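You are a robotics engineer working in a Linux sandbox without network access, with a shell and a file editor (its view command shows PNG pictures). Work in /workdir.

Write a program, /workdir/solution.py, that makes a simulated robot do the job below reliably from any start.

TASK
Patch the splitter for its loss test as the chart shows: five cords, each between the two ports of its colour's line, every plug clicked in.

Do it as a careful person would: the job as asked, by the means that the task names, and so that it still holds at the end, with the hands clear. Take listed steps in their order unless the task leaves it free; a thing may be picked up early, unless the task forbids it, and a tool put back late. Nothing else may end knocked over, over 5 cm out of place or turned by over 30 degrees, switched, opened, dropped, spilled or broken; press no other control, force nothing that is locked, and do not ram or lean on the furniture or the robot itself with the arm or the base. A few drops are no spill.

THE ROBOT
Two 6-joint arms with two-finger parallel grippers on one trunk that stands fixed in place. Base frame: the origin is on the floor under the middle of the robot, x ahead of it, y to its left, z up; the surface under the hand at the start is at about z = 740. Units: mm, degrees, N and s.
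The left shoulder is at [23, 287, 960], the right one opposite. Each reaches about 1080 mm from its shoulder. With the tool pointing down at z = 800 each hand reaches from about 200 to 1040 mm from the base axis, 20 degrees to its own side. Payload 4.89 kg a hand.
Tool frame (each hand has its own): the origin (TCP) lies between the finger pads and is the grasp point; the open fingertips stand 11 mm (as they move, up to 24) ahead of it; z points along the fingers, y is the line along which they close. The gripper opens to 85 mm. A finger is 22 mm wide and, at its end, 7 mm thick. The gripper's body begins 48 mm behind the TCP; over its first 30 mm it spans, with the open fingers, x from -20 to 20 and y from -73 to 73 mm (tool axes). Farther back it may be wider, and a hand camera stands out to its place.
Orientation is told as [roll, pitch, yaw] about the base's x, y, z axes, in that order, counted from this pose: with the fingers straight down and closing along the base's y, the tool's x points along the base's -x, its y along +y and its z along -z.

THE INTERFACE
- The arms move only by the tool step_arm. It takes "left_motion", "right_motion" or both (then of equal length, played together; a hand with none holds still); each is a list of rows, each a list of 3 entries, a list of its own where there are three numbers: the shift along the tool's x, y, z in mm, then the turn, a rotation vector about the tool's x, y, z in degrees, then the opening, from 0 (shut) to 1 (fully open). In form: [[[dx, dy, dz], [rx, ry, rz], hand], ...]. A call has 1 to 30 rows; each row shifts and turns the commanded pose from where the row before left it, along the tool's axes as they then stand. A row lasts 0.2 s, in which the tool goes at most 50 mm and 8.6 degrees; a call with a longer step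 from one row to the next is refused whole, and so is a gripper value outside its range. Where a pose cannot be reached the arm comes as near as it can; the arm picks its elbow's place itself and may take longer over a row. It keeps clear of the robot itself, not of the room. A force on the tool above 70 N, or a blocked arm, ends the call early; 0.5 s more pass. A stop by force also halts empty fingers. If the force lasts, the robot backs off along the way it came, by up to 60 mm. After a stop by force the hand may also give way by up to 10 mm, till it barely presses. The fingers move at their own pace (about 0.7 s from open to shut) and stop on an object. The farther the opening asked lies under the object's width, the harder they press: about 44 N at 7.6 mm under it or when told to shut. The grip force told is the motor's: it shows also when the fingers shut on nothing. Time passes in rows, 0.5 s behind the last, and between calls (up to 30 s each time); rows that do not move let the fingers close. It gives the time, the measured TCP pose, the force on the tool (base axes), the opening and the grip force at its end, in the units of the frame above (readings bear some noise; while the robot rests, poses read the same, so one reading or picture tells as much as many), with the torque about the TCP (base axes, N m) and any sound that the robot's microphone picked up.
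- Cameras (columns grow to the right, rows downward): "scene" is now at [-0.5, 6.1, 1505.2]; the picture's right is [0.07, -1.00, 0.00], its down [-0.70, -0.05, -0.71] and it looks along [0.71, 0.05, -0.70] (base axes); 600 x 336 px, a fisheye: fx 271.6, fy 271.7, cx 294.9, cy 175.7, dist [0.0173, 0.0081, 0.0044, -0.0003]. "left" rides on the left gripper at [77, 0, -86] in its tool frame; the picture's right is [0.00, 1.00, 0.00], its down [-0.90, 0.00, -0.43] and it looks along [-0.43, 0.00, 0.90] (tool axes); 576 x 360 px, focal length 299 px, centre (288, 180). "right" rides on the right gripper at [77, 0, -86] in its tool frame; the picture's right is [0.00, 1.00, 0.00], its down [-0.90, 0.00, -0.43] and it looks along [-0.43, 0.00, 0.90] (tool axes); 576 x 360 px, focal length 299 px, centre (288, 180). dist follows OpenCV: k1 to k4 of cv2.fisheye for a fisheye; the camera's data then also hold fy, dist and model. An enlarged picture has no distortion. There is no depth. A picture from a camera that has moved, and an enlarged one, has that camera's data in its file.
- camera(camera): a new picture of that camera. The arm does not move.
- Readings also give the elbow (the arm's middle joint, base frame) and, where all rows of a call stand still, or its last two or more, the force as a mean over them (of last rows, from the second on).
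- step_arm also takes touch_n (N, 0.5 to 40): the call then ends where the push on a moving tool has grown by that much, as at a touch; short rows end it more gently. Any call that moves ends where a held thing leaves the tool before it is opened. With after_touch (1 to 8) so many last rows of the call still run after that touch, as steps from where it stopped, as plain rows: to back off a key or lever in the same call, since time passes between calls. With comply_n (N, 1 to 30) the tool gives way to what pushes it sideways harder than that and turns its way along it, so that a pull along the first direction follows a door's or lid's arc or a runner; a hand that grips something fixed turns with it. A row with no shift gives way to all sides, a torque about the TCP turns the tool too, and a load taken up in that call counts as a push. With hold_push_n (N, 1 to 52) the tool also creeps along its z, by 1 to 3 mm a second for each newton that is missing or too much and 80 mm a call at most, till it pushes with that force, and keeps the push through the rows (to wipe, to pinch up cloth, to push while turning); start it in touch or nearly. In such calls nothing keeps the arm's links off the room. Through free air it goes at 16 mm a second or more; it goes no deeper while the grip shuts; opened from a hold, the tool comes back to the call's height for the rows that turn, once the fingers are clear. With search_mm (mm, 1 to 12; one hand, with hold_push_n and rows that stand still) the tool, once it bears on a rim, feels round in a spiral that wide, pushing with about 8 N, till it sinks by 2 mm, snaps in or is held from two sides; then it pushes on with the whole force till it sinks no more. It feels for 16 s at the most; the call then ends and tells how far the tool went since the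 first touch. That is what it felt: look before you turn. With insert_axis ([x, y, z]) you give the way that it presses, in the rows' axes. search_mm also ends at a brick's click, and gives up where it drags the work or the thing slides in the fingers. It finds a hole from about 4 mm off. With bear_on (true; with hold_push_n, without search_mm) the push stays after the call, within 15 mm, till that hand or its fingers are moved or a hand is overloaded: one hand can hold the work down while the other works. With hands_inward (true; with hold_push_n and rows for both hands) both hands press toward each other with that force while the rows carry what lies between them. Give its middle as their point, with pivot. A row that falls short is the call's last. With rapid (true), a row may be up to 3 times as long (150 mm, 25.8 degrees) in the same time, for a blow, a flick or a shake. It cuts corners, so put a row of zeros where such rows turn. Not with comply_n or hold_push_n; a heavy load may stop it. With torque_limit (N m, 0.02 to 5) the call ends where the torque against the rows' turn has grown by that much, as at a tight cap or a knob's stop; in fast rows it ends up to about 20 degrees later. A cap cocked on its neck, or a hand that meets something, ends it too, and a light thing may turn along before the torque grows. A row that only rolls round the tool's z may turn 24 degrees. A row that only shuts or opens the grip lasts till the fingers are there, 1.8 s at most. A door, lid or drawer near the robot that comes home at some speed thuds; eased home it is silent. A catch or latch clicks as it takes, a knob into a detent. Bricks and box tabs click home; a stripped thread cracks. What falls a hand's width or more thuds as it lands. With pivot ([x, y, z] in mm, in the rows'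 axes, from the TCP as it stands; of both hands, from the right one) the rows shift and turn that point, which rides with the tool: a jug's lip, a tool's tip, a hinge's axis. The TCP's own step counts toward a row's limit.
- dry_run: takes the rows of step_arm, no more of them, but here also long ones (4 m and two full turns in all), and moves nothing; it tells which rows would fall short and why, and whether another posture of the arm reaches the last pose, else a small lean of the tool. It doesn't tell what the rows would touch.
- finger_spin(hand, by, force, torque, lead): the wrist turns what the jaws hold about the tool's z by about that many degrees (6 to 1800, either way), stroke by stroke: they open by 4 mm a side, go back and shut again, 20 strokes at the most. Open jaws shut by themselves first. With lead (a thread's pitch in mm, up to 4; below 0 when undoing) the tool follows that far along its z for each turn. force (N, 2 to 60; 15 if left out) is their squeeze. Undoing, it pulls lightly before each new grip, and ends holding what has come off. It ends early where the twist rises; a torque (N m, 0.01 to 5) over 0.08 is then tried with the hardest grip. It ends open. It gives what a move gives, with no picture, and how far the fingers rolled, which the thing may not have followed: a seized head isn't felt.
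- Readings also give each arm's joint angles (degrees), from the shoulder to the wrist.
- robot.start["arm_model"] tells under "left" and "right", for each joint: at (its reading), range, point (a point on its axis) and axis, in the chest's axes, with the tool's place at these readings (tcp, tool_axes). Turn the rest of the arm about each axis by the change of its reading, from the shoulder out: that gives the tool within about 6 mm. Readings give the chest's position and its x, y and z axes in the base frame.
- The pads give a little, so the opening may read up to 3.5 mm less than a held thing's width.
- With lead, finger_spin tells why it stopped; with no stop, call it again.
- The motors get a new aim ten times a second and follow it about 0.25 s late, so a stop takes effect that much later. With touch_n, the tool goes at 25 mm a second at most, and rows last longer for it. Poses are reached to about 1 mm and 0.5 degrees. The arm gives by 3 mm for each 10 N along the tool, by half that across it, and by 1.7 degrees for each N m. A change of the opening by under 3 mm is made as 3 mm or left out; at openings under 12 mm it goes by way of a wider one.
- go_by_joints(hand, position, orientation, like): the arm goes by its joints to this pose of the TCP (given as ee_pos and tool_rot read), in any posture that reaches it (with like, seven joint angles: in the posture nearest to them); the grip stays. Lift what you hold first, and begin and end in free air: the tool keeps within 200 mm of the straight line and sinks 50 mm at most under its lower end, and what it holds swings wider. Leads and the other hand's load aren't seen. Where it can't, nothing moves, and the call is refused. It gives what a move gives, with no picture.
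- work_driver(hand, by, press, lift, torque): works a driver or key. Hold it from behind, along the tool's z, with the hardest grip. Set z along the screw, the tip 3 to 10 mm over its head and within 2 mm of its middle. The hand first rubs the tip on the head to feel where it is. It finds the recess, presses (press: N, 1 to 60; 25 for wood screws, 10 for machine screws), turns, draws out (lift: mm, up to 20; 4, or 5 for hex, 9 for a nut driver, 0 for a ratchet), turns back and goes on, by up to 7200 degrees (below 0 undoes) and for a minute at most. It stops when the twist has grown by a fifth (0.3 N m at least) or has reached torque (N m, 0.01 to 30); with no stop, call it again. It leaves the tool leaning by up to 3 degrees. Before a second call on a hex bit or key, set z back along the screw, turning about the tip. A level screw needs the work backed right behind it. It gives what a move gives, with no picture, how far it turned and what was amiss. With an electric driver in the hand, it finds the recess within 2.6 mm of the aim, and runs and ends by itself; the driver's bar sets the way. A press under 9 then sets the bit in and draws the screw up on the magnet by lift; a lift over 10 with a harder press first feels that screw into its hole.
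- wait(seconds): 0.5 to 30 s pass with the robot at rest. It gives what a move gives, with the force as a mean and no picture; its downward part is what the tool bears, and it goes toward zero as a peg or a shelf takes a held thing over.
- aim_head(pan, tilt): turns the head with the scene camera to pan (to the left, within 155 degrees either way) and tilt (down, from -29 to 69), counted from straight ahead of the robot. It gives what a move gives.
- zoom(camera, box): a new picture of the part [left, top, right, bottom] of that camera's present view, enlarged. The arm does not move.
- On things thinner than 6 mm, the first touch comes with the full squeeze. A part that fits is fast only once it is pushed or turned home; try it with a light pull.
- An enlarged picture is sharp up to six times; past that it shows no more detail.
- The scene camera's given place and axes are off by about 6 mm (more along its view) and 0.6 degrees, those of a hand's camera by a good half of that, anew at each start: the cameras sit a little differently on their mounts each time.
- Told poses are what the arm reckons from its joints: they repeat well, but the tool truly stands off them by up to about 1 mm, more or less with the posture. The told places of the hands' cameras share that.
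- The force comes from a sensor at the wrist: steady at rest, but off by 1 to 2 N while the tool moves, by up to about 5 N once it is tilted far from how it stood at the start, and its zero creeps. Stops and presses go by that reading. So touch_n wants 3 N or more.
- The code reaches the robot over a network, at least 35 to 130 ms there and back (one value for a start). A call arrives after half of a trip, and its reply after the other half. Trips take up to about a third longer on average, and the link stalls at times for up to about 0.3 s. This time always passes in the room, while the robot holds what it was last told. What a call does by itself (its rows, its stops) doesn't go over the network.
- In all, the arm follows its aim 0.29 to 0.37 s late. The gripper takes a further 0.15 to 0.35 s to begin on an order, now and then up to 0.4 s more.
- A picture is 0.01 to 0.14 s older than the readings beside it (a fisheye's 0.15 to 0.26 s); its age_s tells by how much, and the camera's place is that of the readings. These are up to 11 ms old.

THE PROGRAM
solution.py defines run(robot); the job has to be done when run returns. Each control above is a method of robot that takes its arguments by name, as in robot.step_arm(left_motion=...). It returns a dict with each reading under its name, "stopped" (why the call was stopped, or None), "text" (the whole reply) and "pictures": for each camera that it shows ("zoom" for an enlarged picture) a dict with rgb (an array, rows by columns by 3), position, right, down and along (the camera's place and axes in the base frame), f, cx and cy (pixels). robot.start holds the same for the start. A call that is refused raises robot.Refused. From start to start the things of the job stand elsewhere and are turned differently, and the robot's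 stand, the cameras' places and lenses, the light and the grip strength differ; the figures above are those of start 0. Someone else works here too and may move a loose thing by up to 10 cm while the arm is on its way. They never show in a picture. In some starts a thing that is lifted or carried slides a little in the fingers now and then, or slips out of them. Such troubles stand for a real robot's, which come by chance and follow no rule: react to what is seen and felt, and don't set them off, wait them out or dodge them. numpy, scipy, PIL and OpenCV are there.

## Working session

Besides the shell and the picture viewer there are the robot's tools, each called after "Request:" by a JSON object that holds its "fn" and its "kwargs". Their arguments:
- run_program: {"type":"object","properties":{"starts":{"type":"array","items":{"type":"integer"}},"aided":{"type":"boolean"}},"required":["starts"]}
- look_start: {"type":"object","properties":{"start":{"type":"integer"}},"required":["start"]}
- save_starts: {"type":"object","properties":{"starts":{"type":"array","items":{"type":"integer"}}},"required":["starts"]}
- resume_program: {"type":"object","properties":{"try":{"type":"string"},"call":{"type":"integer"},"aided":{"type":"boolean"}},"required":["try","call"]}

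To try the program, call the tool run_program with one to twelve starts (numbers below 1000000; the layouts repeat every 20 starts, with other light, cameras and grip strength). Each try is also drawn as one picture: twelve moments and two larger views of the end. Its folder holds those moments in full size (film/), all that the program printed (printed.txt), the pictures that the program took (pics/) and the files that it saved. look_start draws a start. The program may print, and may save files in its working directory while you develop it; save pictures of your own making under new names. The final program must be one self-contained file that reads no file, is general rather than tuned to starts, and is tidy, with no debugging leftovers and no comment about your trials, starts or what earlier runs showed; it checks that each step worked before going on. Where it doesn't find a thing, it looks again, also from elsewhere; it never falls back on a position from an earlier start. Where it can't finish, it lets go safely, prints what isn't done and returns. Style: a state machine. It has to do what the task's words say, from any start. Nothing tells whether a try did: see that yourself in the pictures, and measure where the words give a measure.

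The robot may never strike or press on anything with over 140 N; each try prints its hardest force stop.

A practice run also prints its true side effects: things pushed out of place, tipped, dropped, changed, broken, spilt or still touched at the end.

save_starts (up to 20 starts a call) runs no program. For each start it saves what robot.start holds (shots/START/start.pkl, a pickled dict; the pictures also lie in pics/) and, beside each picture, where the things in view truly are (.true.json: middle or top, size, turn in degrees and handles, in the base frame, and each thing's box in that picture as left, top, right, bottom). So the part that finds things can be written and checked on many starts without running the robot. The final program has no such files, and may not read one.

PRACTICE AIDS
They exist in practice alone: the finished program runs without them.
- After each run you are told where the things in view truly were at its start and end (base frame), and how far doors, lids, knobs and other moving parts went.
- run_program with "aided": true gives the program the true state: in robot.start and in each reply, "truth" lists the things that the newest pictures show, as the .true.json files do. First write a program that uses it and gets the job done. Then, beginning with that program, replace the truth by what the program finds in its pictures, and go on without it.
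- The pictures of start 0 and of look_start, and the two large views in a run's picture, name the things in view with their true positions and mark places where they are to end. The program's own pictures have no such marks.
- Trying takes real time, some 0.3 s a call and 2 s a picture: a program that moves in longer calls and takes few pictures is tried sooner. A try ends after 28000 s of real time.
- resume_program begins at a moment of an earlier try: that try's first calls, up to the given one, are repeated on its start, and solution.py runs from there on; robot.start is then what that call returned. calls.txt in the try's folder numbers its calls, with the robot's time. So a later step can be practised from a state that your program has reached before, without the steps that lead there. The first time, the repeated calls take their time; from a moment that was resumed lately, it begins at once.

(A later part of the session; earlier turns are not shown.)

Request:
{"fn": "run_program", "kwargs": {"starts": [164,165,166,167,168,169,170,171,172,173,174,175]}}

```text
start 164: the program ran to its end; ended at 1120 s after 492 calls; force stops 0; side effects: none; picture: runs/040_start164/film.png
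truly, at the start (base frame, mm): yellow test cord middle [562.0, 84.0, 742.0]; yellow cord plug middle [679.0, 106.0, 744.0], turned -92.0 degrees; yellow cord plug middle [678.0, 54.0, 744.0], turned -92.0 degrees; blue test cord middle [603.0, -86.0, 743.0]; blue cord plug middle [718.0, -102.0, 744.0], turned -111.0 degrees; blue cord plug middle [703.0, -153.0, 744.0], turned -111.0 degrees; orange test cord middle [520.0, 180.0, 742.0]; orange cord plug middle [621.0, 236.0, 744.0], turned -74.0 degrees; orange cord plug middle [636.0, 186.0, 744.0], turned -74.0 degrees; green test cord middle [486.0, -221.0, 742.0]; green cord plug middle [587.0, -164.0, 744.0], turned -73.0 degrees; green cord plug middle [602.0, -214.0, 744.0], turned -73.0 degrees; brown test cord middle [539.0, -14.0, 743.0]; brown cord plug middle [654.0, 9.0, 744.0], turned -92.0 degrees; brown cord plug middle [651.0, -41.0, 744.0], turned -93.0 degrees
truly, at the end (base frame, mm): yellow test cord middle [625.0, 132.0, 760.0]; yellow cord plug middle [732.0, 200.0, 788.0], turned -90.0 degrees; yellow cord plug middle [732.0, 72.0, 788.0], turned -90.0 degrees; blue test cord middle [632.0, -82.0, 761.0]; blue cord plug middle [732.0, 24.0, 788.0], turned -90.0 degrees; blue cord plug middle [732.0, -182.0, 788.0], turned -90.0 degrees; orange test cord middle [636.0, -111.0, 762.0]; orange cord plug middle [732.0, -8.0, 788.0], turned -90.0 degrees; orange cord plug middle [732.0, -214.0, 788.0], turned -90.0 degrees; green test cord middle [636.0, -143.0, 761.0]; green cord plug middle [732.0, -246.0, 788.0], turned -90.0 degrees; brown test cord middle [636.0, -174.0, 761.0]; brown cord plug middle [732.0, -72.0, 788.0], turned -90.0 degrees; brown cord plug middle [732.0, -278.0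, 788.0], turned -90.0 degrees; teal sample bobbin middle [580.0, -575.0, 758.0], turned 180.0 degrees; brown sample bobbin middle [665.0, -575.0, 758.0], turned 180.0 degrees
Chart: yellow LASER to IN, blue 1 to A, orange 2 to B, green 3 to C, brown 4 to D
The brown plug has clicked into D.
The brown plug has clicked into 4.
The green plug has clicked into C.
The green plug has clicked into 3.
The orange plug has clicked into B.
The orange plug has clicked into 2.
The blue plug has clicked into A.
The blue plug has clicked into 1.
The yellow plug has clicked into IN.
The yellow plug has clicked into LASER.
Done: all five cords are patched.

start 165: the program ran to its end; ended at 1110 s after 511 calls; force stops 0; side effects: none; picture: runs/040_start165/film.png
truly, at the start (base frame, mm): yellow test cord middle [461.0, 124.0, 742.0]; yellow cord plug middle [577.0, 95.0, 744.0], turned -117.0 degrees; yellow cord plug middle [554.0, 48.0, 744.0], turned -117.0 degrees; blue test cord middle [478.0, -78.0, 742.0]; blue cord plug middle [596.0, -91.0, 744.0], turned -109.0 degrees; blue cord plug middle [579.0, -141.0, 744.0], turned -109.0 degrees; orange test cord middle [529.0, 286.0, 742.0]; orange cord plug middle [642.0, 259.0, 744.0], turned -116.0 degrees; orange cord plug middle [619.0, 212.0, 744.0], turned -116.0 degrees; green test cord middle [525.0, -237.0, 742.0]; green cord plug middle [633.0, -194.0, 744.0], turned -81.0 degrees; green cord plug middle [641.0, -245.0, 744.0], turned -81.0 degrees; brown test cord middle [545.0, 0.0, 742.0]; brown cord plug middle [653.0, 49.0, 744.0], turned -82.0 degrees; brown cord plug middle [660.0, -2.0, 744.0], turned -82.0 degrees; red sample bobbin middle [700.0, -575.0, 758.0], turned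 180.0 degrees
truly, at the end (base frame, mm): yellow test cord middle [575.0, 132.0, 760.0]; yellow cord plug middle [682.0, 200.0, 788.0], turned -90.0 degrees; yellow cord plug middle [682.0, 72.0, 788.0], turned -90.0 degrees; blue test cord middle [582.0, -83.0, 763.0]; blue cord plug middle [682.0, 24.0, 788.0], turned -90.0 degrees; blue cord plug middle [682.0, -182.0, 788.0], turned -90.0 degrees; orange test cord middle [586.0, -113.0, 762.0]; orange cord plug middle [682.0, -8.0, 788.0], turned -90.0 degrees; orange cord plug middle [682.0, -214.0, 788.0], turned -90.0 degrees; green test cord middle [586.0, -141.0, 761.0]; green cord plug middle [682.0, -40.0, 788.0], turned -90.0 degrees; green cord plug middle [682.0, -246.0, 788.0], turned -90.0 degrees; brown test cord middle [586.0, -178.0, 760.0]; brown cord plug middle [682.0, -72.0, 788.0], turned -90.0 degrees; brown cord plug middle [682.0, -278.0, 788.0], turned -90.0 degrees; teal sample bobbin middle [530.0, -575.0, 758.0], turned 180.0 degrees
Chart: yellow LASER to IN, blue 1 to A, orange 2 to B, green 3 to C, brown 4 to D
The brown plug has clicked into D.
The brown plug has clicked into 4.
The green plug has clicked into C.
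The green plug has clicked into 3.
The orange plug has clicked into B.
The orange plug has clicked into 2.
The yellow plug has clicked into IN.
The yellow plug has clicked into LASER.
The blue plug has clicked into A.
The blue plug has clicked into 1.
Done: all five cords are patched.

start 166: the program ran to its end; ended at 1187 s after 514 calls; force stops 0; side effects: none; picture: runs/040_start166/film.png
truly, at the start (base frame, mm): yellow test cord middle [598.0, -1.0, 742.0]; yellow cord plug middle [717.0, 10.0, 744.0], turned -97.0 degrees; yellow cord plug middle [710.0, -41.0, 744.0], turned -97.0 degrees; blue test cord middle [548.0, -164.0, 743.0]; blue cord plug middle [666.0, -180.0, 744.0], turned -111.0 degrees; blue cord plug middle [648.0, -229.0, 744.0], turned -110.0 degrees; orange test cord middle [510.0, 88.0, 742.0]; orange cord plug middle [622.0, 119.0, 744.0], turned -87.0 degrees; orange cord plug middle [625.0, 67.0, 744.0], turned -87.0 degrees; green test cord middle [496.0, -294.0, 742.0]; green cord plug middle [608.0, -263.0, 744.0], turned -87.0 degrees; green cord plug middle [611.0, -315.0, 744.0], turned -87.0 degrees; brown test cord middle [515.0, -146.0, 743.0]; brown cord plug middle [615.0, -87.0, 744.0], turned -73.0 degrees; brown cord plug middle [631.0, -135.0, 744.0], turned -74.0 degrees; brown sample bobbin middle [665.0, -675.0, 758.0], turned -180.0 degrees
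truly, at the end (base frame, mm): yellow test cord middle [642.0, 47.0, 774.0]; yellow cord plug middle [732.0, -28.0, 788.0], turned -90.0 degrees; yellow cord plug middle [732.0, 100.0, 788.0], turned 90.0 degrees; blue test cord middle [632.0, -183.0, 764.0]; blue cord plug middle [732.0, -76.0, 788.0], turned -90.0 degrees; blue cord plug middle [732.0, -282.0, 788.0], turned -90.0 degrees; orange test cord middle [636.0, -218.0, 762.0]; orange cord plug middle [732.0, -108.0, 788.0], turned -90.0 degrees; orange cord plug middle [732.0, -314.0, 788.0], turned -90.0 degrees; green test cord middle [637.0, -236.0, 761.0]; green cord plug middle [732.0, -140.0, 788.0], turned -90.0 degrees; green cord plug middle [732.0, -346.0, 788.0], turned -90.0 degrees; brown test cord middle [638.0, -276.0, 757.0]; brown cord plug middle [732.0, -172.0, 788.0], turned -90.0 degrees; brown cord plug middle [732.0, -378.0, 788.0], turned -90.0 degrees; folded blue t-shirt middle [506.0, 609.0, 788.0], turned -90.0 degrees
Chart: yellow LASER to IN, blue 1 to A, orange 2 to B, green 3 to C, brown 4 to D
The brown plug has clicked into D.
The brown plug has clicked into 4.
The green plug has clicked into C.
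The green plug has clicked into 3.
The orange plug has clicked into B.
The orange plug has clicked into 2.
The blue plug has clicked into A.
The blue plug has clicked into 1.
The yellow plug has clicked into IN.
The yellow plug has clicked into LASER.
Done: all five cords are patched.

start 167: the program ran to its end; ended at 1102 s after 490 calls; force stops 0; side effects: none; picture: runs/040_start167/film.png
truly, at the start (base frame, mm): yellow test cord middle [506.0, 40.0, 743.0]; yellow cord plug middle [609.0, 90.0, 744.0], turned -79.0 degrees; yellow cord plug middle [629.0, 40.0, 744.0], turned -80.0 degrees; blue test cord middle [504.0, -214.0, 743.0]; blue cord plug middle [602.0, -145.0, 744.0], turned -67.0 degrees; blue cord plug middle [620.0, -191.0, 745.0], turned -69.0 degrees; orange test cord middle [500.0, 145.0, 742.0]; orange cord plug middle [591.0, 217.0, 744.0], turned -64.0 degrees; orange cord plug middle [613.0, 170.0, 744.0], turned -64.0 degrees; green test cord middle [514.0, -227.0, 743.0]; green cord plug middle [632.0, -240.0, 744.0], turned -111.0 degrees; green cord plug middle [610.0, -291.0, 744.0], turned -105.0 degrees; brown test cord middle [483.0, -13.0, 743.0]; brown cord plug middle [598.0, -31.0, 744.0], turned -111.0 degrees; brown cord plug middle [579.0, -79.0, 744.0], turned -112.0 degrees; teal sample bobbin middle [530.0, -625.0, 758.0], turned 180.0 degrees
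truly, at the end (base frame, mm): yellow test cord middle [575.0, 82.0, 760.0]; yellow cord plug middle [682.0, 150.0, 788.0], turned -90.0 degrees; yellow cord plug middle [682.0, 22.0, 788.0], turned -90.0 degrees; blue test cord middle [583.0, -134.0, 761.0]; blue cord plug middle [682.0, -26.0, 788.0], turned -90.0 degrees; blue cord plug middle [682.0, -232.0, 788.0], turned -90.0 degrees; orange test cord middle [585.0, -164.0, 763.0]; orange cord plug middle [682.0, -58.0, 788.0], turned -90.0 degrees; orange cord plug middle [682.0, -264.0, 788.0], turned -90.0 degrees; green test cord middle [586.0, -194.0, 762.0]; green cord plug middle [682.0, -296.0, 788.0], turned -90.0 degrees; brown test cord middle [586.0, -224.0, 760.0]; brown cord plug middle [682.0, -122.0, 788.0], turned -90.0 degrees; brown cord plug middle [682.0, -328.0, 788.0], turned -90.0 degrees; teal sample bobbin middle [530.0, -625.0, 758.0], turned 180.0 degrees; folded blue t-shirt middle [456.0, 659.0, 788.0], turned -90.0 degrees
Chart: yellow LASER to IN, blue 1 to A, orange 2 to B, green 3 to C, brown 4 to D
The brown plug has clicked into D.
The brown plug has clicked into 4.
The green plug has clicked into C.
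The green plug has clicked into 3.
The orange plug has clicked into B.
The orange plug has clicked into 2.
The blue plug has clicked into A.
The blue plug has clicked into 1.
The yellow plug has clicked into IN.
The yellow plug has clicked into LASER.
Done: all five cords are patched.

start 168: the program ran to its end; ended at 1189 s after 523 calls; force stops 0; side effects: none; picture: runs/040_start168/film.png
truly, at the start (base frame, mm): yellow test cord middle [483.0, 101.0, 743.0]; yellow cord plug middle [595.0, 156.0, 744.0], turned -74.0 degrees; yellow cord plug middle [594.0, 105.0, 744.0], turned -75.0 degrees; blue test cord middle [492.0, -58.0, 743.0]; blue cord plug middle [604.0, -18.0, 744.0], turned -84.0 degrees; blue cord plug middle [610.0, -69.0, 744.0], turned -85.0 degrees; orange test cord middle [544.0, 328.0, 742.0]; orange cord plug middle [660.0, 336.0, 744.0], turned -99.0 degrees; orange cord plug middle [652.0, 285.0, 744.0], turned -99.0 degrees; green test cord middle [517.0, -117.0, 743.0]; green cord plug middle [626.0, -153.0, 744.0], turned -120.0 degrees; green cord plug middle [602.0, -198.0, 744.0], turned -123.0 degrees; brown test cord middle [536.0, 44.0, 743.0]; brown cord plug middle [649.0, 68.0, 744.0], turned -90.0 degrees; brown cord plug middle [650.0, 16.0, 744.0], turned -90.0 degrees; patching chart middle [946.0, 139.0, 873.0], turned -94.0 degrees
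truly, at the end (base frame, mm): yellow test cord middle [575.0, 178.0, 762.0]; yellow cord plug middle [682.0, 250.0, 788.0], turned -90.0 degrees; yellow cord plug middle [682.0, 122.0, 788.0], turned -90.0 degrees; blue test cord middle [582.0, -31.0, 760.0]; blue cord plug middle [682.0, 74.0, 788.0], turned -90.0 degrees; blue cord plug middle [682.0, -132.0, 788.0], turned -90.0 degrees; orange test cord middle [596.0, -59.0, 773.0]; orange cord plug middle [682.0, -164.0, 788.0], turned -90.0 degrees; orange cord plug middle [682.0, 42.0, 788.0], turned 90.0 degrees; green test cord middle [586.0, -95.0, 761.0]; green cord plug middle [682.0, -196.0, 788.0], turned -90.0 degrees; brown test cord middle [586.0, -124.0, 758.0]; brown cord plug middle [682.0, -22.0, 788.0], turned -90.0 degrees; brown cord plug middle [682.0, -228.0, 788.0], turned -90.0 degrees; teal sample bobbin middle [530.0, -525.0, 758.0], turned 180.0 degrees; brown sample bobbin middle [615.0, -525.0, 758.0], turned 180.0 degrees
Chart: yellow LASER to IN, blue 1 to A, orange 2 to B, green 3 to C, brown 4 to D
The brown plug has clicked into D.
The brown plug has clicked into 4.
The green plug has clicked into C.
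The green plug has clicked into 3.
The yellow plug has clicked into IN.
The yellow plug has clicked into LASER.
The blue plug has clicked into A.
The blue plug has clicked into 1.
The orange plug has clicked into B.
The orange plug has clicked into 2.
Done: all five cords are patched.

start 169: the program ran to its end; ended at 1082 s after 487 calls; force stops 0; side effects: none; picture: runs/040_start169/film.png
truly, at the start (base frame, mm): yellow test cord middle [609.0, 8.0, 742.0]; yellow cord plug middle [726.0, 29.0, 744.0], turned -93.0 degrees; yellow cord plug middle [724.0, -23.0, 744.0], turned -93.0 degrees; blue test cord middle [532.0, -101.0, 742.0]; blue cord plug middle [651.0, -114.0, 744.0], turned -109.0 degrees; blue cord plug middle [634.0, -163.0, 744.0], turned -109.0 degrees; orange test cord middle [587.0, 81.0, 742.0]; orange cord plug middle [691.0, 132.0, 744.0], turned -77.0 degrees; orange cord plug middle [703.0, 81.0, 744.0], turned -77.0 degrees; green test cord middle [620.0, -287.0, 742.0]; green cord plug middle [715.0, -220.0, 744.0], turned -67.0 degrees; green cord plug middle [735.0, -268.0, 744.0], turned -67.0 degrees; brown test cord middle [641.0, -174.0, 742.0]; brown cord plug middle [749.0, -131.0, 744.0], turned -81.0 degrees; brown cord plug middle [757.0, -182.0, 744.0], turned -81.0 degrees
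truly, at the end (base frame, mm): yellow test cord middle [676.0, 32.0, 758.0]; yellow cord plug middle [782.0, 100.0, 788.0], turned -90.0 degrees; yellow cord plug middle [782.0, -28.0, 788.0], turned -90.0 degrees; blue test cord middle [682.0, -184.0, 762.0]; blue cord plug middle [782.0, -76.0, 788.0], turned -90.0 degrees; blue cord plug middle [782.0, -282.0, 788.0], turned -90.0 degrees; orange test cord middle [686.0, -213.0, 762.0]; orange cord plug middle [782.0, -108.0, 788.0], turned -90.0 degrees; orange cord plug middle [782.0, -314.0, 788.0], turned -90.0 degrees; green test cord middle [686.0, -242.0, 761.0]; green cord plug middle [782.0, -140.0, 788.0], turned -90.0 degrees; green cord plug middle [782.0, -346.0, 788.0], turned -90.0 degrees; brown test cord middle [686.0, -275.0, 760.0]; brown cord plug middle [782.0, -172.0, 788.0], turned -90.0 degrees; brown cord plug middle [782.0, -378.0, 788.0], turned -90.0 degrees; folded blue t-shirt middle [556.0, 609.0, 788.0], turned -90.0 degrees
Chart: yellow LASER to IN, blue 1 to A, orange 2 to B, green 3 to C, brown 4 to D
The brown plug has clicked into D.
The brown plug has clicked into 4.
The green plug has clicked into C.
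The green plug has clicked into 3.
The orange plug has clicked into B.
The orange plug has clicked into 2.
The blue plug has clicked into A.
The blue plug has clicked into 1.
The yellow plug has clicked into IN.
The yellow plug has clicked into LASER.
Done: all five cords are patched.

start 170: the program ran to its end; ended at 1109 s after 491 calls; force stops 0; side effects: none; picture: runs/040_start170/film.png
truly, at the start (base frame, mm): yellow test cord middle [509.0, 88.0, 742.0]; yellow cord plug middle [627.0, 108.0, 744.0], turned -89.0 degrees; yellow cord plug middle [623.0, 62.0, 744.0], turned -97.0 degrees; blue test cord middle [524.0, -56.0, 742.0]; blue cord plug middle [642.0, -73.0, 744.0], turned -111.0 degrees; blue cord plug middle [623.0, -122.0, 744.0], turned -111.0 degrees; orange test cord middle [562.0, 166.0, 742.0]; orange cord plug middle [657.0, 238.0, 744.0], turned -64.0 degrees; orange cord plug middle [673.0, 188.0, 744.0], turned -65.0 degrees; green test cord middle [588.0, -211.0, 742.0]; green cord plug middle [704.0, -205.0, 744.0], turned -100.0 degrees; green cord plug middle [695.0, -257.0, 744.0], turned -100.0 degrees; brown test cord middle [583.0, 25.0, 742.0]; brown cord plug middle [699.0, 22.0, 744.0], turned -105.0 degrees; brown cord plug middle [686.0, -28.0, 744.0], turned -105.0 degrees
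truly, at the end (base frame, mm): yellow test cord middle [625.0, 132.0, 760.0]; yellow cord plug middle [732.0, 200.0, 788.0], turned -90.0 degrees; yellow cord plug middle [732.0, 72.0, 788.0], turned -90.0 degrees; blue test cord middle [632.0, -83.0, 762.0]; blue cord plug middle [732.0, 24.0, 788.0], turned -90.0 degrees; blue cord plug middle [731.0, -182.0, 787.0], turned -90.0 degrees; orange test cord middle [636.0, -118.0, 762.0]; orange cord plug middle [732.0, -8.0, 788.0], turned -90.0 degrees; orange cord plug middle [732.0, -214.0, 787.0], turned -90.0 degrees; green test cord middle [637.0, -136.0, 760.0]; green cord plug middle [731.0, -246.0, 787.0], turned -90.0 degrees; brown test cord middle [636.0, -174.0, 760.0]; brown cord plug middle [732.0, -72.0, 788.0], turned -90.0 degrees; brown cord plug middle [732.0, -278.0, 788.0], turned -90.0 degrees; teal sample bobbin middle [580.0, -575.0, 758.0], turned 180.0 degrees; brown sample bobbin middle [665.0, -575.0, 758.0], turned 180.0 degrees
Chart: yellow LASER to IN, blue 1 to A, orange 2 to B, green 3 to C, brown 4 to D
The brown plug has clicked into D.
The brown plug has clicked into 4.
The green plug has clicked into C.
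The green plug has clicked into 3.
The orange plug has clicked into B.
The orange plug has clicked into 2.
The blue plug has clicked into A.
The blue plug has clicked into 1.
The yellow plug has clicked into IN.
The yellow plug has clicked into LASER.
Done: all five cords are patched.

start 171: the program ran to its end; ended at 1107 s after 487 calls; force stops 0; side effects: none; picture: runs/040_start171/film.png
truly, at the start (base frame, mm): yellow test cord middle [452.0, 4.0, 742.0]; yellow cord plug middle [571.0, 0.0, 744.0], turned -104.0 degrees; yellow cord plug middle [558.0, -50.0, 744.0], turned -104.0 degrees; blue test cord middle [483.0, -203.0, 742.0]; blue cord plug middle [602.0, -192.0, 744.0], turned -97.0 degrees; blue cord plug middle [595.0, -243.0, 744.0], turned -97.0 degrees; orange test cord middle [535.0, 104.0, 742.0]; orange cord plug middle [635.0, 163.0, 744.0], turned -73.0 degrees; orange cord plug middle [651.0, 113.0, 744.0], turned -73.0 degrees; green test cord middle [526.0, -304.0, 742.0]; green cord plug middle [642.0, -300.0, 744.0], turned -101.0 degrees; green cord plug middle [632.0, -351.0, 744.0], turned -101.0 degrees; brown test cord middle [498.0, -102.0, 742.0]; brown cord plug middle [612.0, -82.0, 744.0], turned -93.0 degrees; brown cord plug middle [610.0, -134.0, 744.0], turned -93.0 degrees
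truly, at the end (base frame, mm): yellow test cord middle [574.0, 32.0, 761.0]; yellow cord plug middle [682.0, 100.0, 788.0], turned -90.0 degrees; yellow cord plug middle [682.0, -28.0, 788.0], turned -90.0 degrees; blue test cord middle [582.0, -184.0, 764.0]; blue cord plug middle [682.0, -76.0, 788.0], turned -90.0 degrees; blue cord plug middle [682.0, -282.0, 788.0], turned -90.0 degrees; orange test cord middle [586.0, -218.0, 763.0]; orange cord plug middle [682.0, -108.0, 788.0], turned -90.0 degrees; orange cord plug middle [682.0, -314.0, 788.0], turned -90.0 degrees; green test cord middle [587.0, -237.0, 762.0]; green cord plug middle [682.0, -140.0, 788.0], turned -90.0 degrees; green cord plug middle [682.0, -346.0, 788.0], turned -90.0 degrees; brown test cord middle [586.0, -274.0, 760.0]; brown cord plug middle [682.0, -172.0, 788.0], turned -90.0 degrees; brown cord plug middle [682.0, -378.0, 788.0], turned -90.0 degrees; folded blue t-shirt middle [456.0, 609.0, 788.0], turned -90.0 degrees
Chart: yellow LASER to IN, blue 1 to A, orange 2 to B, green 3 to C, brown 4 to D
The brown plug has clicked into D.
The brown plug has clicked into 4.
The green plug has clicked into C.
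The green plug has clicked into 3.
The orange plug has clicked into B.
The orange plug has clicked into 2.
The yellow plug has clicked into IN.
The yellow plug has clicked into LASER.
The blue plug has clicked into A.
The blue plug has clicked into 1.
Done: all five cords are patched.

start 172: the program ran to its end; ended at 1196 s after 525 calls; force stops 0; side effects: none; picture: runs/040_start172/film.png
truly, at the start (base frame, mm): yellow test cord middle [614.0, 175.0, 742.0]; yellow cord plug middle [732.0, 191.0, 744.0], turned -95.0 degrees; yellow cord plug middle [726.0, 139.0, 744.0], turned -95.0 degrees; blue test cord middle [531.0, 42.0, 742.0]; blue cord plug middle [650.0, 43.0, 744.0], turned -102.0 degrees; blue cord plug middle [639.0, -8.0, 744.0], turned -102.0 degrees; orange test cord middle [620.0, 252.0, 742.0]; orange cord plug middle [714.0, 319.0, 744.0], turned -67.0 degrees; orange cord plug middle [735.0, 271.0, 744.0], turned -67.0 degrees; green test cord middle [627.0, -98.0, 742.0]; green cord plug middle [742.0, -80.0, 744.0], turned -94.0 degrees; green cord plug middle [738.0, -132.0, 744.0], turned -94.0 degrees; brown test cord middle [645.0, 99.0, 742.0]; brown cord plug middle [762.0, 86.0, 744.0], turned -111.0 degrees; brown cord plug middle [742.0, 37.0, 744.0], turned -111.0 degrees; teal sample bobbin middle [630.0, -525.0, 758.0], turned 180.0 degrees
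truly, at the end (base frame, mm): yellow test cord middle [675.0, 182.0, 760.0]; yellow cord plug middle [782.0, 250.0, 788.0], turned -90.0 degrees; yellow cord plug middle [782.0, 122.0, 788.0], turned -90.0 degrees; blue test cord middle [682.0, -31.0, 761.0]; blue cord plug middle [782.0, 74.0, 788.0], turned -90.0 degrees; blue cord plug middle [782.0, -132.0, 788.0], turned -90.0 degrees; orange test cord middle [686.0, -64.0, 762.0]; orange cord plug middle [782.0, 42.0, 788.0], turned -90.0 degrees; orange cord plug middle [782.0, -164.0, 787.0], turned -90.0 degrees; green test cord middle [686.0, -92.0, 760.0]; green cord plug middle [782.0, 10.0, 788.0], turned -90.0 degrees; green cord plug middle [782.0, -196.0, 788.0], turned -90.0 degrees; brown test cord middle [686.0, -125.0, 759.0]; brown cord plug middle [782.0, -22.0, 787.0], turned -90.0 degrees; brown cord plug middle [782.0, -228.0, 788.0], turned -90.0 degrees; teal sample bobbin middle [630.0, -525.0, 758.0], turned 180.0 degrees
Chart: yellow LASER to IN, blue 1 to A, orange 2 to B, green 3 to C, brown 4 to D
The brown plug has clicked into D.
The brown plug has clicked into 4.
The green plug has clicked into C.
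The green plug has clicked into 3.
The blue plug has clicked into A.
The blue plug has clicked into 1.
The orange plug has clicked into B.
The orange plug has clicked into 2.
The yellow plug has clicked into IN.
The yellow plug has clicked into LASER.
Done: all five cords are patched.

start 173: the program ran to its end; ended at 1080 s after 490 calls; force stops 0; side effects: none; picture: runs/040_start173/film.png
truly, at the start (base frame, mm): yellow test cord middle [509.0, 30.0, 743.0]; yellow cord plug middle [624.0, 51.0, 744.0], turned -92.0 degrees; yellow cord plug middle [623.0, -1.0, 744.0], turned -92.0 degrees; blue test cord middle [569.0, -152.0, 742.0]; blue cord plug middle [687.0, -146.0, 744.0], turned -100.0 degrees; blue cord plug middle [679.0, -197.0, 744.0], turned -100.0 degrees; orange test cord middle [443.0, 109.0, 740.0]; orange cord plug middle [559.0, 103.0, 744.0], turned -106.0 degrees; orange cord plug middle [545.0, 53.0, 744.0], turned -106.0 degrees; green test cord middle [489.0, -268.0, 742.0]; green cord plug middle [598.0, -226.0, 744.0], turned -82.0 degrees; green cord plug middle [605.0, -277.0, 744.0], turned -82.0 degrees; brown test cord middle [589.0, 20.0, 742.0]; brown cord plug middle [701.0, -12.0, 744.0], turned -119.0 degrees; brown cord plug middle [676.0, -58.0, 744.0], turned -119.0 degrees
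truly, at the end (base frame, mm): yellow test cord middle [624.0, 84.0, 760.0]; yellow cord plug middle [732.0, 150.0, 788.0], turned -90.0 degrees; yellow cord plug middle [732.0, 22.0, 787.0], turned -90.0 degrees; blue test cord middle [632.0, -133.0, 762.0]; blue cord plug middle [732.0, -26.0, 788.0], turned -90.0 degrees; blue cord plug middle [732.0, -232.0, 788.0], turned -90.0 degrees; orange test cord middle [635.0, -163.0, 762.0]; orange cord plug middle [732.0, -58.0, 788.0], turned -90.0 degrees; orange cord plug middle [731.0, -264.0, 788.0], turned -90.0 degrees; green test cord middle [636.0, -192.0, 761.0]; green cord plug middle [732.0, -90.0, 788.0], turned -90.0 degrees; green cord plug middle [732.0, -296.0, 788.0], turned -90.0 degrees; brown test cord middle [636.0, -225.0, 760.0]; brown cord plug middle [732.0, -122.0, 788.0], turned -90.0 degrees; brown cord plug middle [732.0, -328.0, 788.0], turned -90.0 degrees; folded blue t-shirt middle [506.0, 659.0, 788.0], turned -90.0 degrees
Chart: yellow LASER to IN, blue 1 to A, orange 2 to B, green 3 to C, brown 4 to D
The brown plug has clicked into D.
The brown plug has clicked into 4.
The green plug has clicked into C.
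The green plug has clicked into 3.
The orange plug has clicked into B.
The orange plug has clicked into 2.
The blue plug has clicked into A.
The blue plug has clicked into 1.
The yellow plug has clicked into IN.
The yellow plug has clicked into LASER.
Done: all five cords are patched.

start 174: the program ran to its end; ended at 1323 s after 567 calls; force stops 0; side effects: none; picture: runs/040_start174/film.png
truly, at the start (base frame, mm): yellow test cord middle [657.0, 78.0, 742.0]; yellow cord plug middle [730.0, 173.0, 744.0], turned -53.0 degrees; yellow cord plug middle [763.0, 131.0, 744.0], turned -52.0 degrees; blue test cord middle [614.0, -30.0, 742.0]; blue cord plug middle [733.0, -24.0, 744.0], turned -100.0 degrees; blue cord plug middle [724.0, -75.0, 744.0], turned -100.0 degrees; orange test cord middle [635.0, 266.0, 742.0]; orange cord plug middle [743.0, 307.0, 744.0], turned -82.0 degrees; orange cord plug middle [751.0, 256.0, 744.0], turned -82.0 degrees; green test cord middle [581.0, -143.0, 742.0]; green cord plug middle [692.0, -110.0, 744.0], turned -86.0 degrees; green cord plug middle [696.0, -161.0, 744.0], turned -86.0 degrees; brown test cord middle [652.0, 64.0, 744.0]; brown cord plug middle [767.0, 92.0, 744.0], turned -90.0 degrees; brown cord plug middle [764.0, 39.0, 744.0], turned -89.0 degrees
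truly, at the end (base frame, mm): yellow test cord middle [724.0, 180.0, 761.0]; yellow cord plug middle [832.0, 122.0, 787.0], turned 90.0 degrees; yellow cord plug middle [831.0, 250.0, 787.0], turned 90.0 degrees; blue test cord middle [732.0, -33.0, 763.0]; blue cord plug middle [832.0, 74.0, 788.0], turned -90.0 degrees; blue cord plug middle [832.0, -132.0, 788.0], turned -90.0 degrees; orange test cord middle [736.0, -70.0, 763.0]; orange cord plug middle [832.0, 42.0, 788.0], turned -90.0 degrees; orange cord plug middle [832.0, -164.0, 788.0], turned -90.0 degrees; green test cord middle [738.0, -86.0, 761.0]; green cord plug middle [832.0, -196.0, 788.0], turned -90.0 degrees; brown test cord middle [736.0, -127.0, 761.0]; brown cord plug middle [832.0, -22.0, 788.0], turned -90.0 degrees; brown cord plug middle [832.0, -228.0, 788.0], turned -90.0 degrees; teal sample bobbin middle [680.0, -525.0, 758.0], turned 180.0 degrees; white sample bobbin middle [680.0, -605.0, 758.0], turned 180.0 degrees
Chart: yellow LASER to IN, blue 1 to A, orange 2 to B, green 3 to C, brown 4 to D
The brown plug has clicked into D.
The brown plug has clicked into 4.
The green plug has clicked into C.
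The green plug has clicked into 3.
The orange plug has clicked into B.
The orange plug has clicked into 2.
The yellow plug has clicked into IN.
The yellow plug has clicked into LASER.
The blue plug has clicked into A.
The blue plug has clicked into 1.
Done: all five cords are patched.

start 175: the program ran to its end; ended at 1196 s after 514 calls; force stops 0; side effects: none; picture: runs/040_start175/film.png
truly, at the start (base frame, mm): yellow test cord middle [640.0, 94.0, 742.0]; yellow cord plug middle [752.0, 137.0, 744.0], turned -82.0 degrees; yellow cord plug middle [759.0, 85.0, 744.0], turned -82.0 degrees; blue test cord middle [690.0, -105.0, 742.0]; blue cord plug middle [808.0, -94.0, 744.0], turned -97.0 degrees; blue cord plug middle [801.0, -146.0, 744.0], turned -97.0 degrees; orange test cord middle [673.0, 244.0, 742.0]; orange cord plug middle [786.0, 270.0, 744.0], turned -90.0 degrees; orange cord plug middle [786.0, 218.0, 744.0], turned -90.0 degrees; green test cord middle [590.0, -167.0, 742.0]; green cord plug middle [698.0, -124.0, 744.0], turned -81.0 degrees; green cord plug middle [706.0, -176.0, 744.0], turned -81.0 degrees; brown test cord middle [635.0, 2.0, 742.0]; brown cord plug middle [750.0, 19.0, 744.0], turned -94.0 degrees; brown cord plug middle [746.0, -33.0, 744.0], turned -94.0 degrees; teal sample bobbin middle [680.0, -575.0, 758.0], turned 180.0 degrees
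truly, at the end (base frame, mm): yellow test cord middle [724.0, 132.0, 760.0]; yellow cord plug middle [832.0, 200.0, 788.0], turned -90.0 degrees; yellow cord plug middle [832.0, 72.0, 788.0], turned -90.0 degrees; blue test cord middle [733.0, -83.0, 761.0]; blue cord plug middle [832.0, 24.0, 788.0], turned -90.0 degrees; blue cord plug middle [832.0, -182.0, 788.0], turned -90.0 degrees; orange test cord middle [736.0, -115.0, 763.0]; orange cord plug middle [832.0, -8.0, 788.0], turned -90.0 degrees; orange cord plug middle [832.0, -214.0, 788.0], turned -90.0 degrees; green test cord middle [736.0, -144.0, 761.0]; green cord plug middle [832.0, -40.0, 788.0], turned -90.0 degrees; green cord plug middle [832.0, -246.0, 788.0], turned -90.0 degrees; brown test cord middle [736.0, -174.0, 760.0]; brown cord plug middle [832.0, -72.0, 788.0], turned -90.0 degrees; brown cord plug middle [832.0, -278.0, 788.0], turned -90.0 degrees; teal sample bobbin middle [680.0, -575.0, 758.0], turned 180.0 degrees
Chart: yellow LASER to IN, blue 1 to A, orange 2 to B, green 3 to C, brown 4 to D
The brown plug has clicked into D.
The brown plug has clicked into 4.
The green plug has clicked into C.
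The green plug has clicked into 3.
The blue plug has clicked into A.
The blue plug has clicked into 1.
The orange plug has clicked into B.
The orange plug has clicked into 2.
The yellow plug has clicked into IN.
The yellow plug has clicked into LASER.
Done: all five cords are patched.
```

```bash
cd /workdir && cat > /tmp/last.py <<'F'
import sys,glob,os,cv2,numpy as np
rows=[]
for r in sys.argv[1:]:
    fs=sorted(glob.glob(f'runs/{r}/pics/*_zoom.png'),key=lambda f:int(os.path.basename(f).split('_')[0]))[-5:]
    ims=[cv2.resize(cv2.imread(f),(320,200),interpolation=cv2.INTER_AREA) for f in fs]
    cv2.putText(ims[0],r[-3:],(4,16),0,0.6,(0,255,255),2)
    rows.append(np.hstack(ims))
cv2.imwrite('/tmp/o.png',np.vstack(rows))
F
python3 /tmp/last.py 040_start164 040_start166 040_start167 040_start168 040_start170 040_start174
```

```text
(no output)
```

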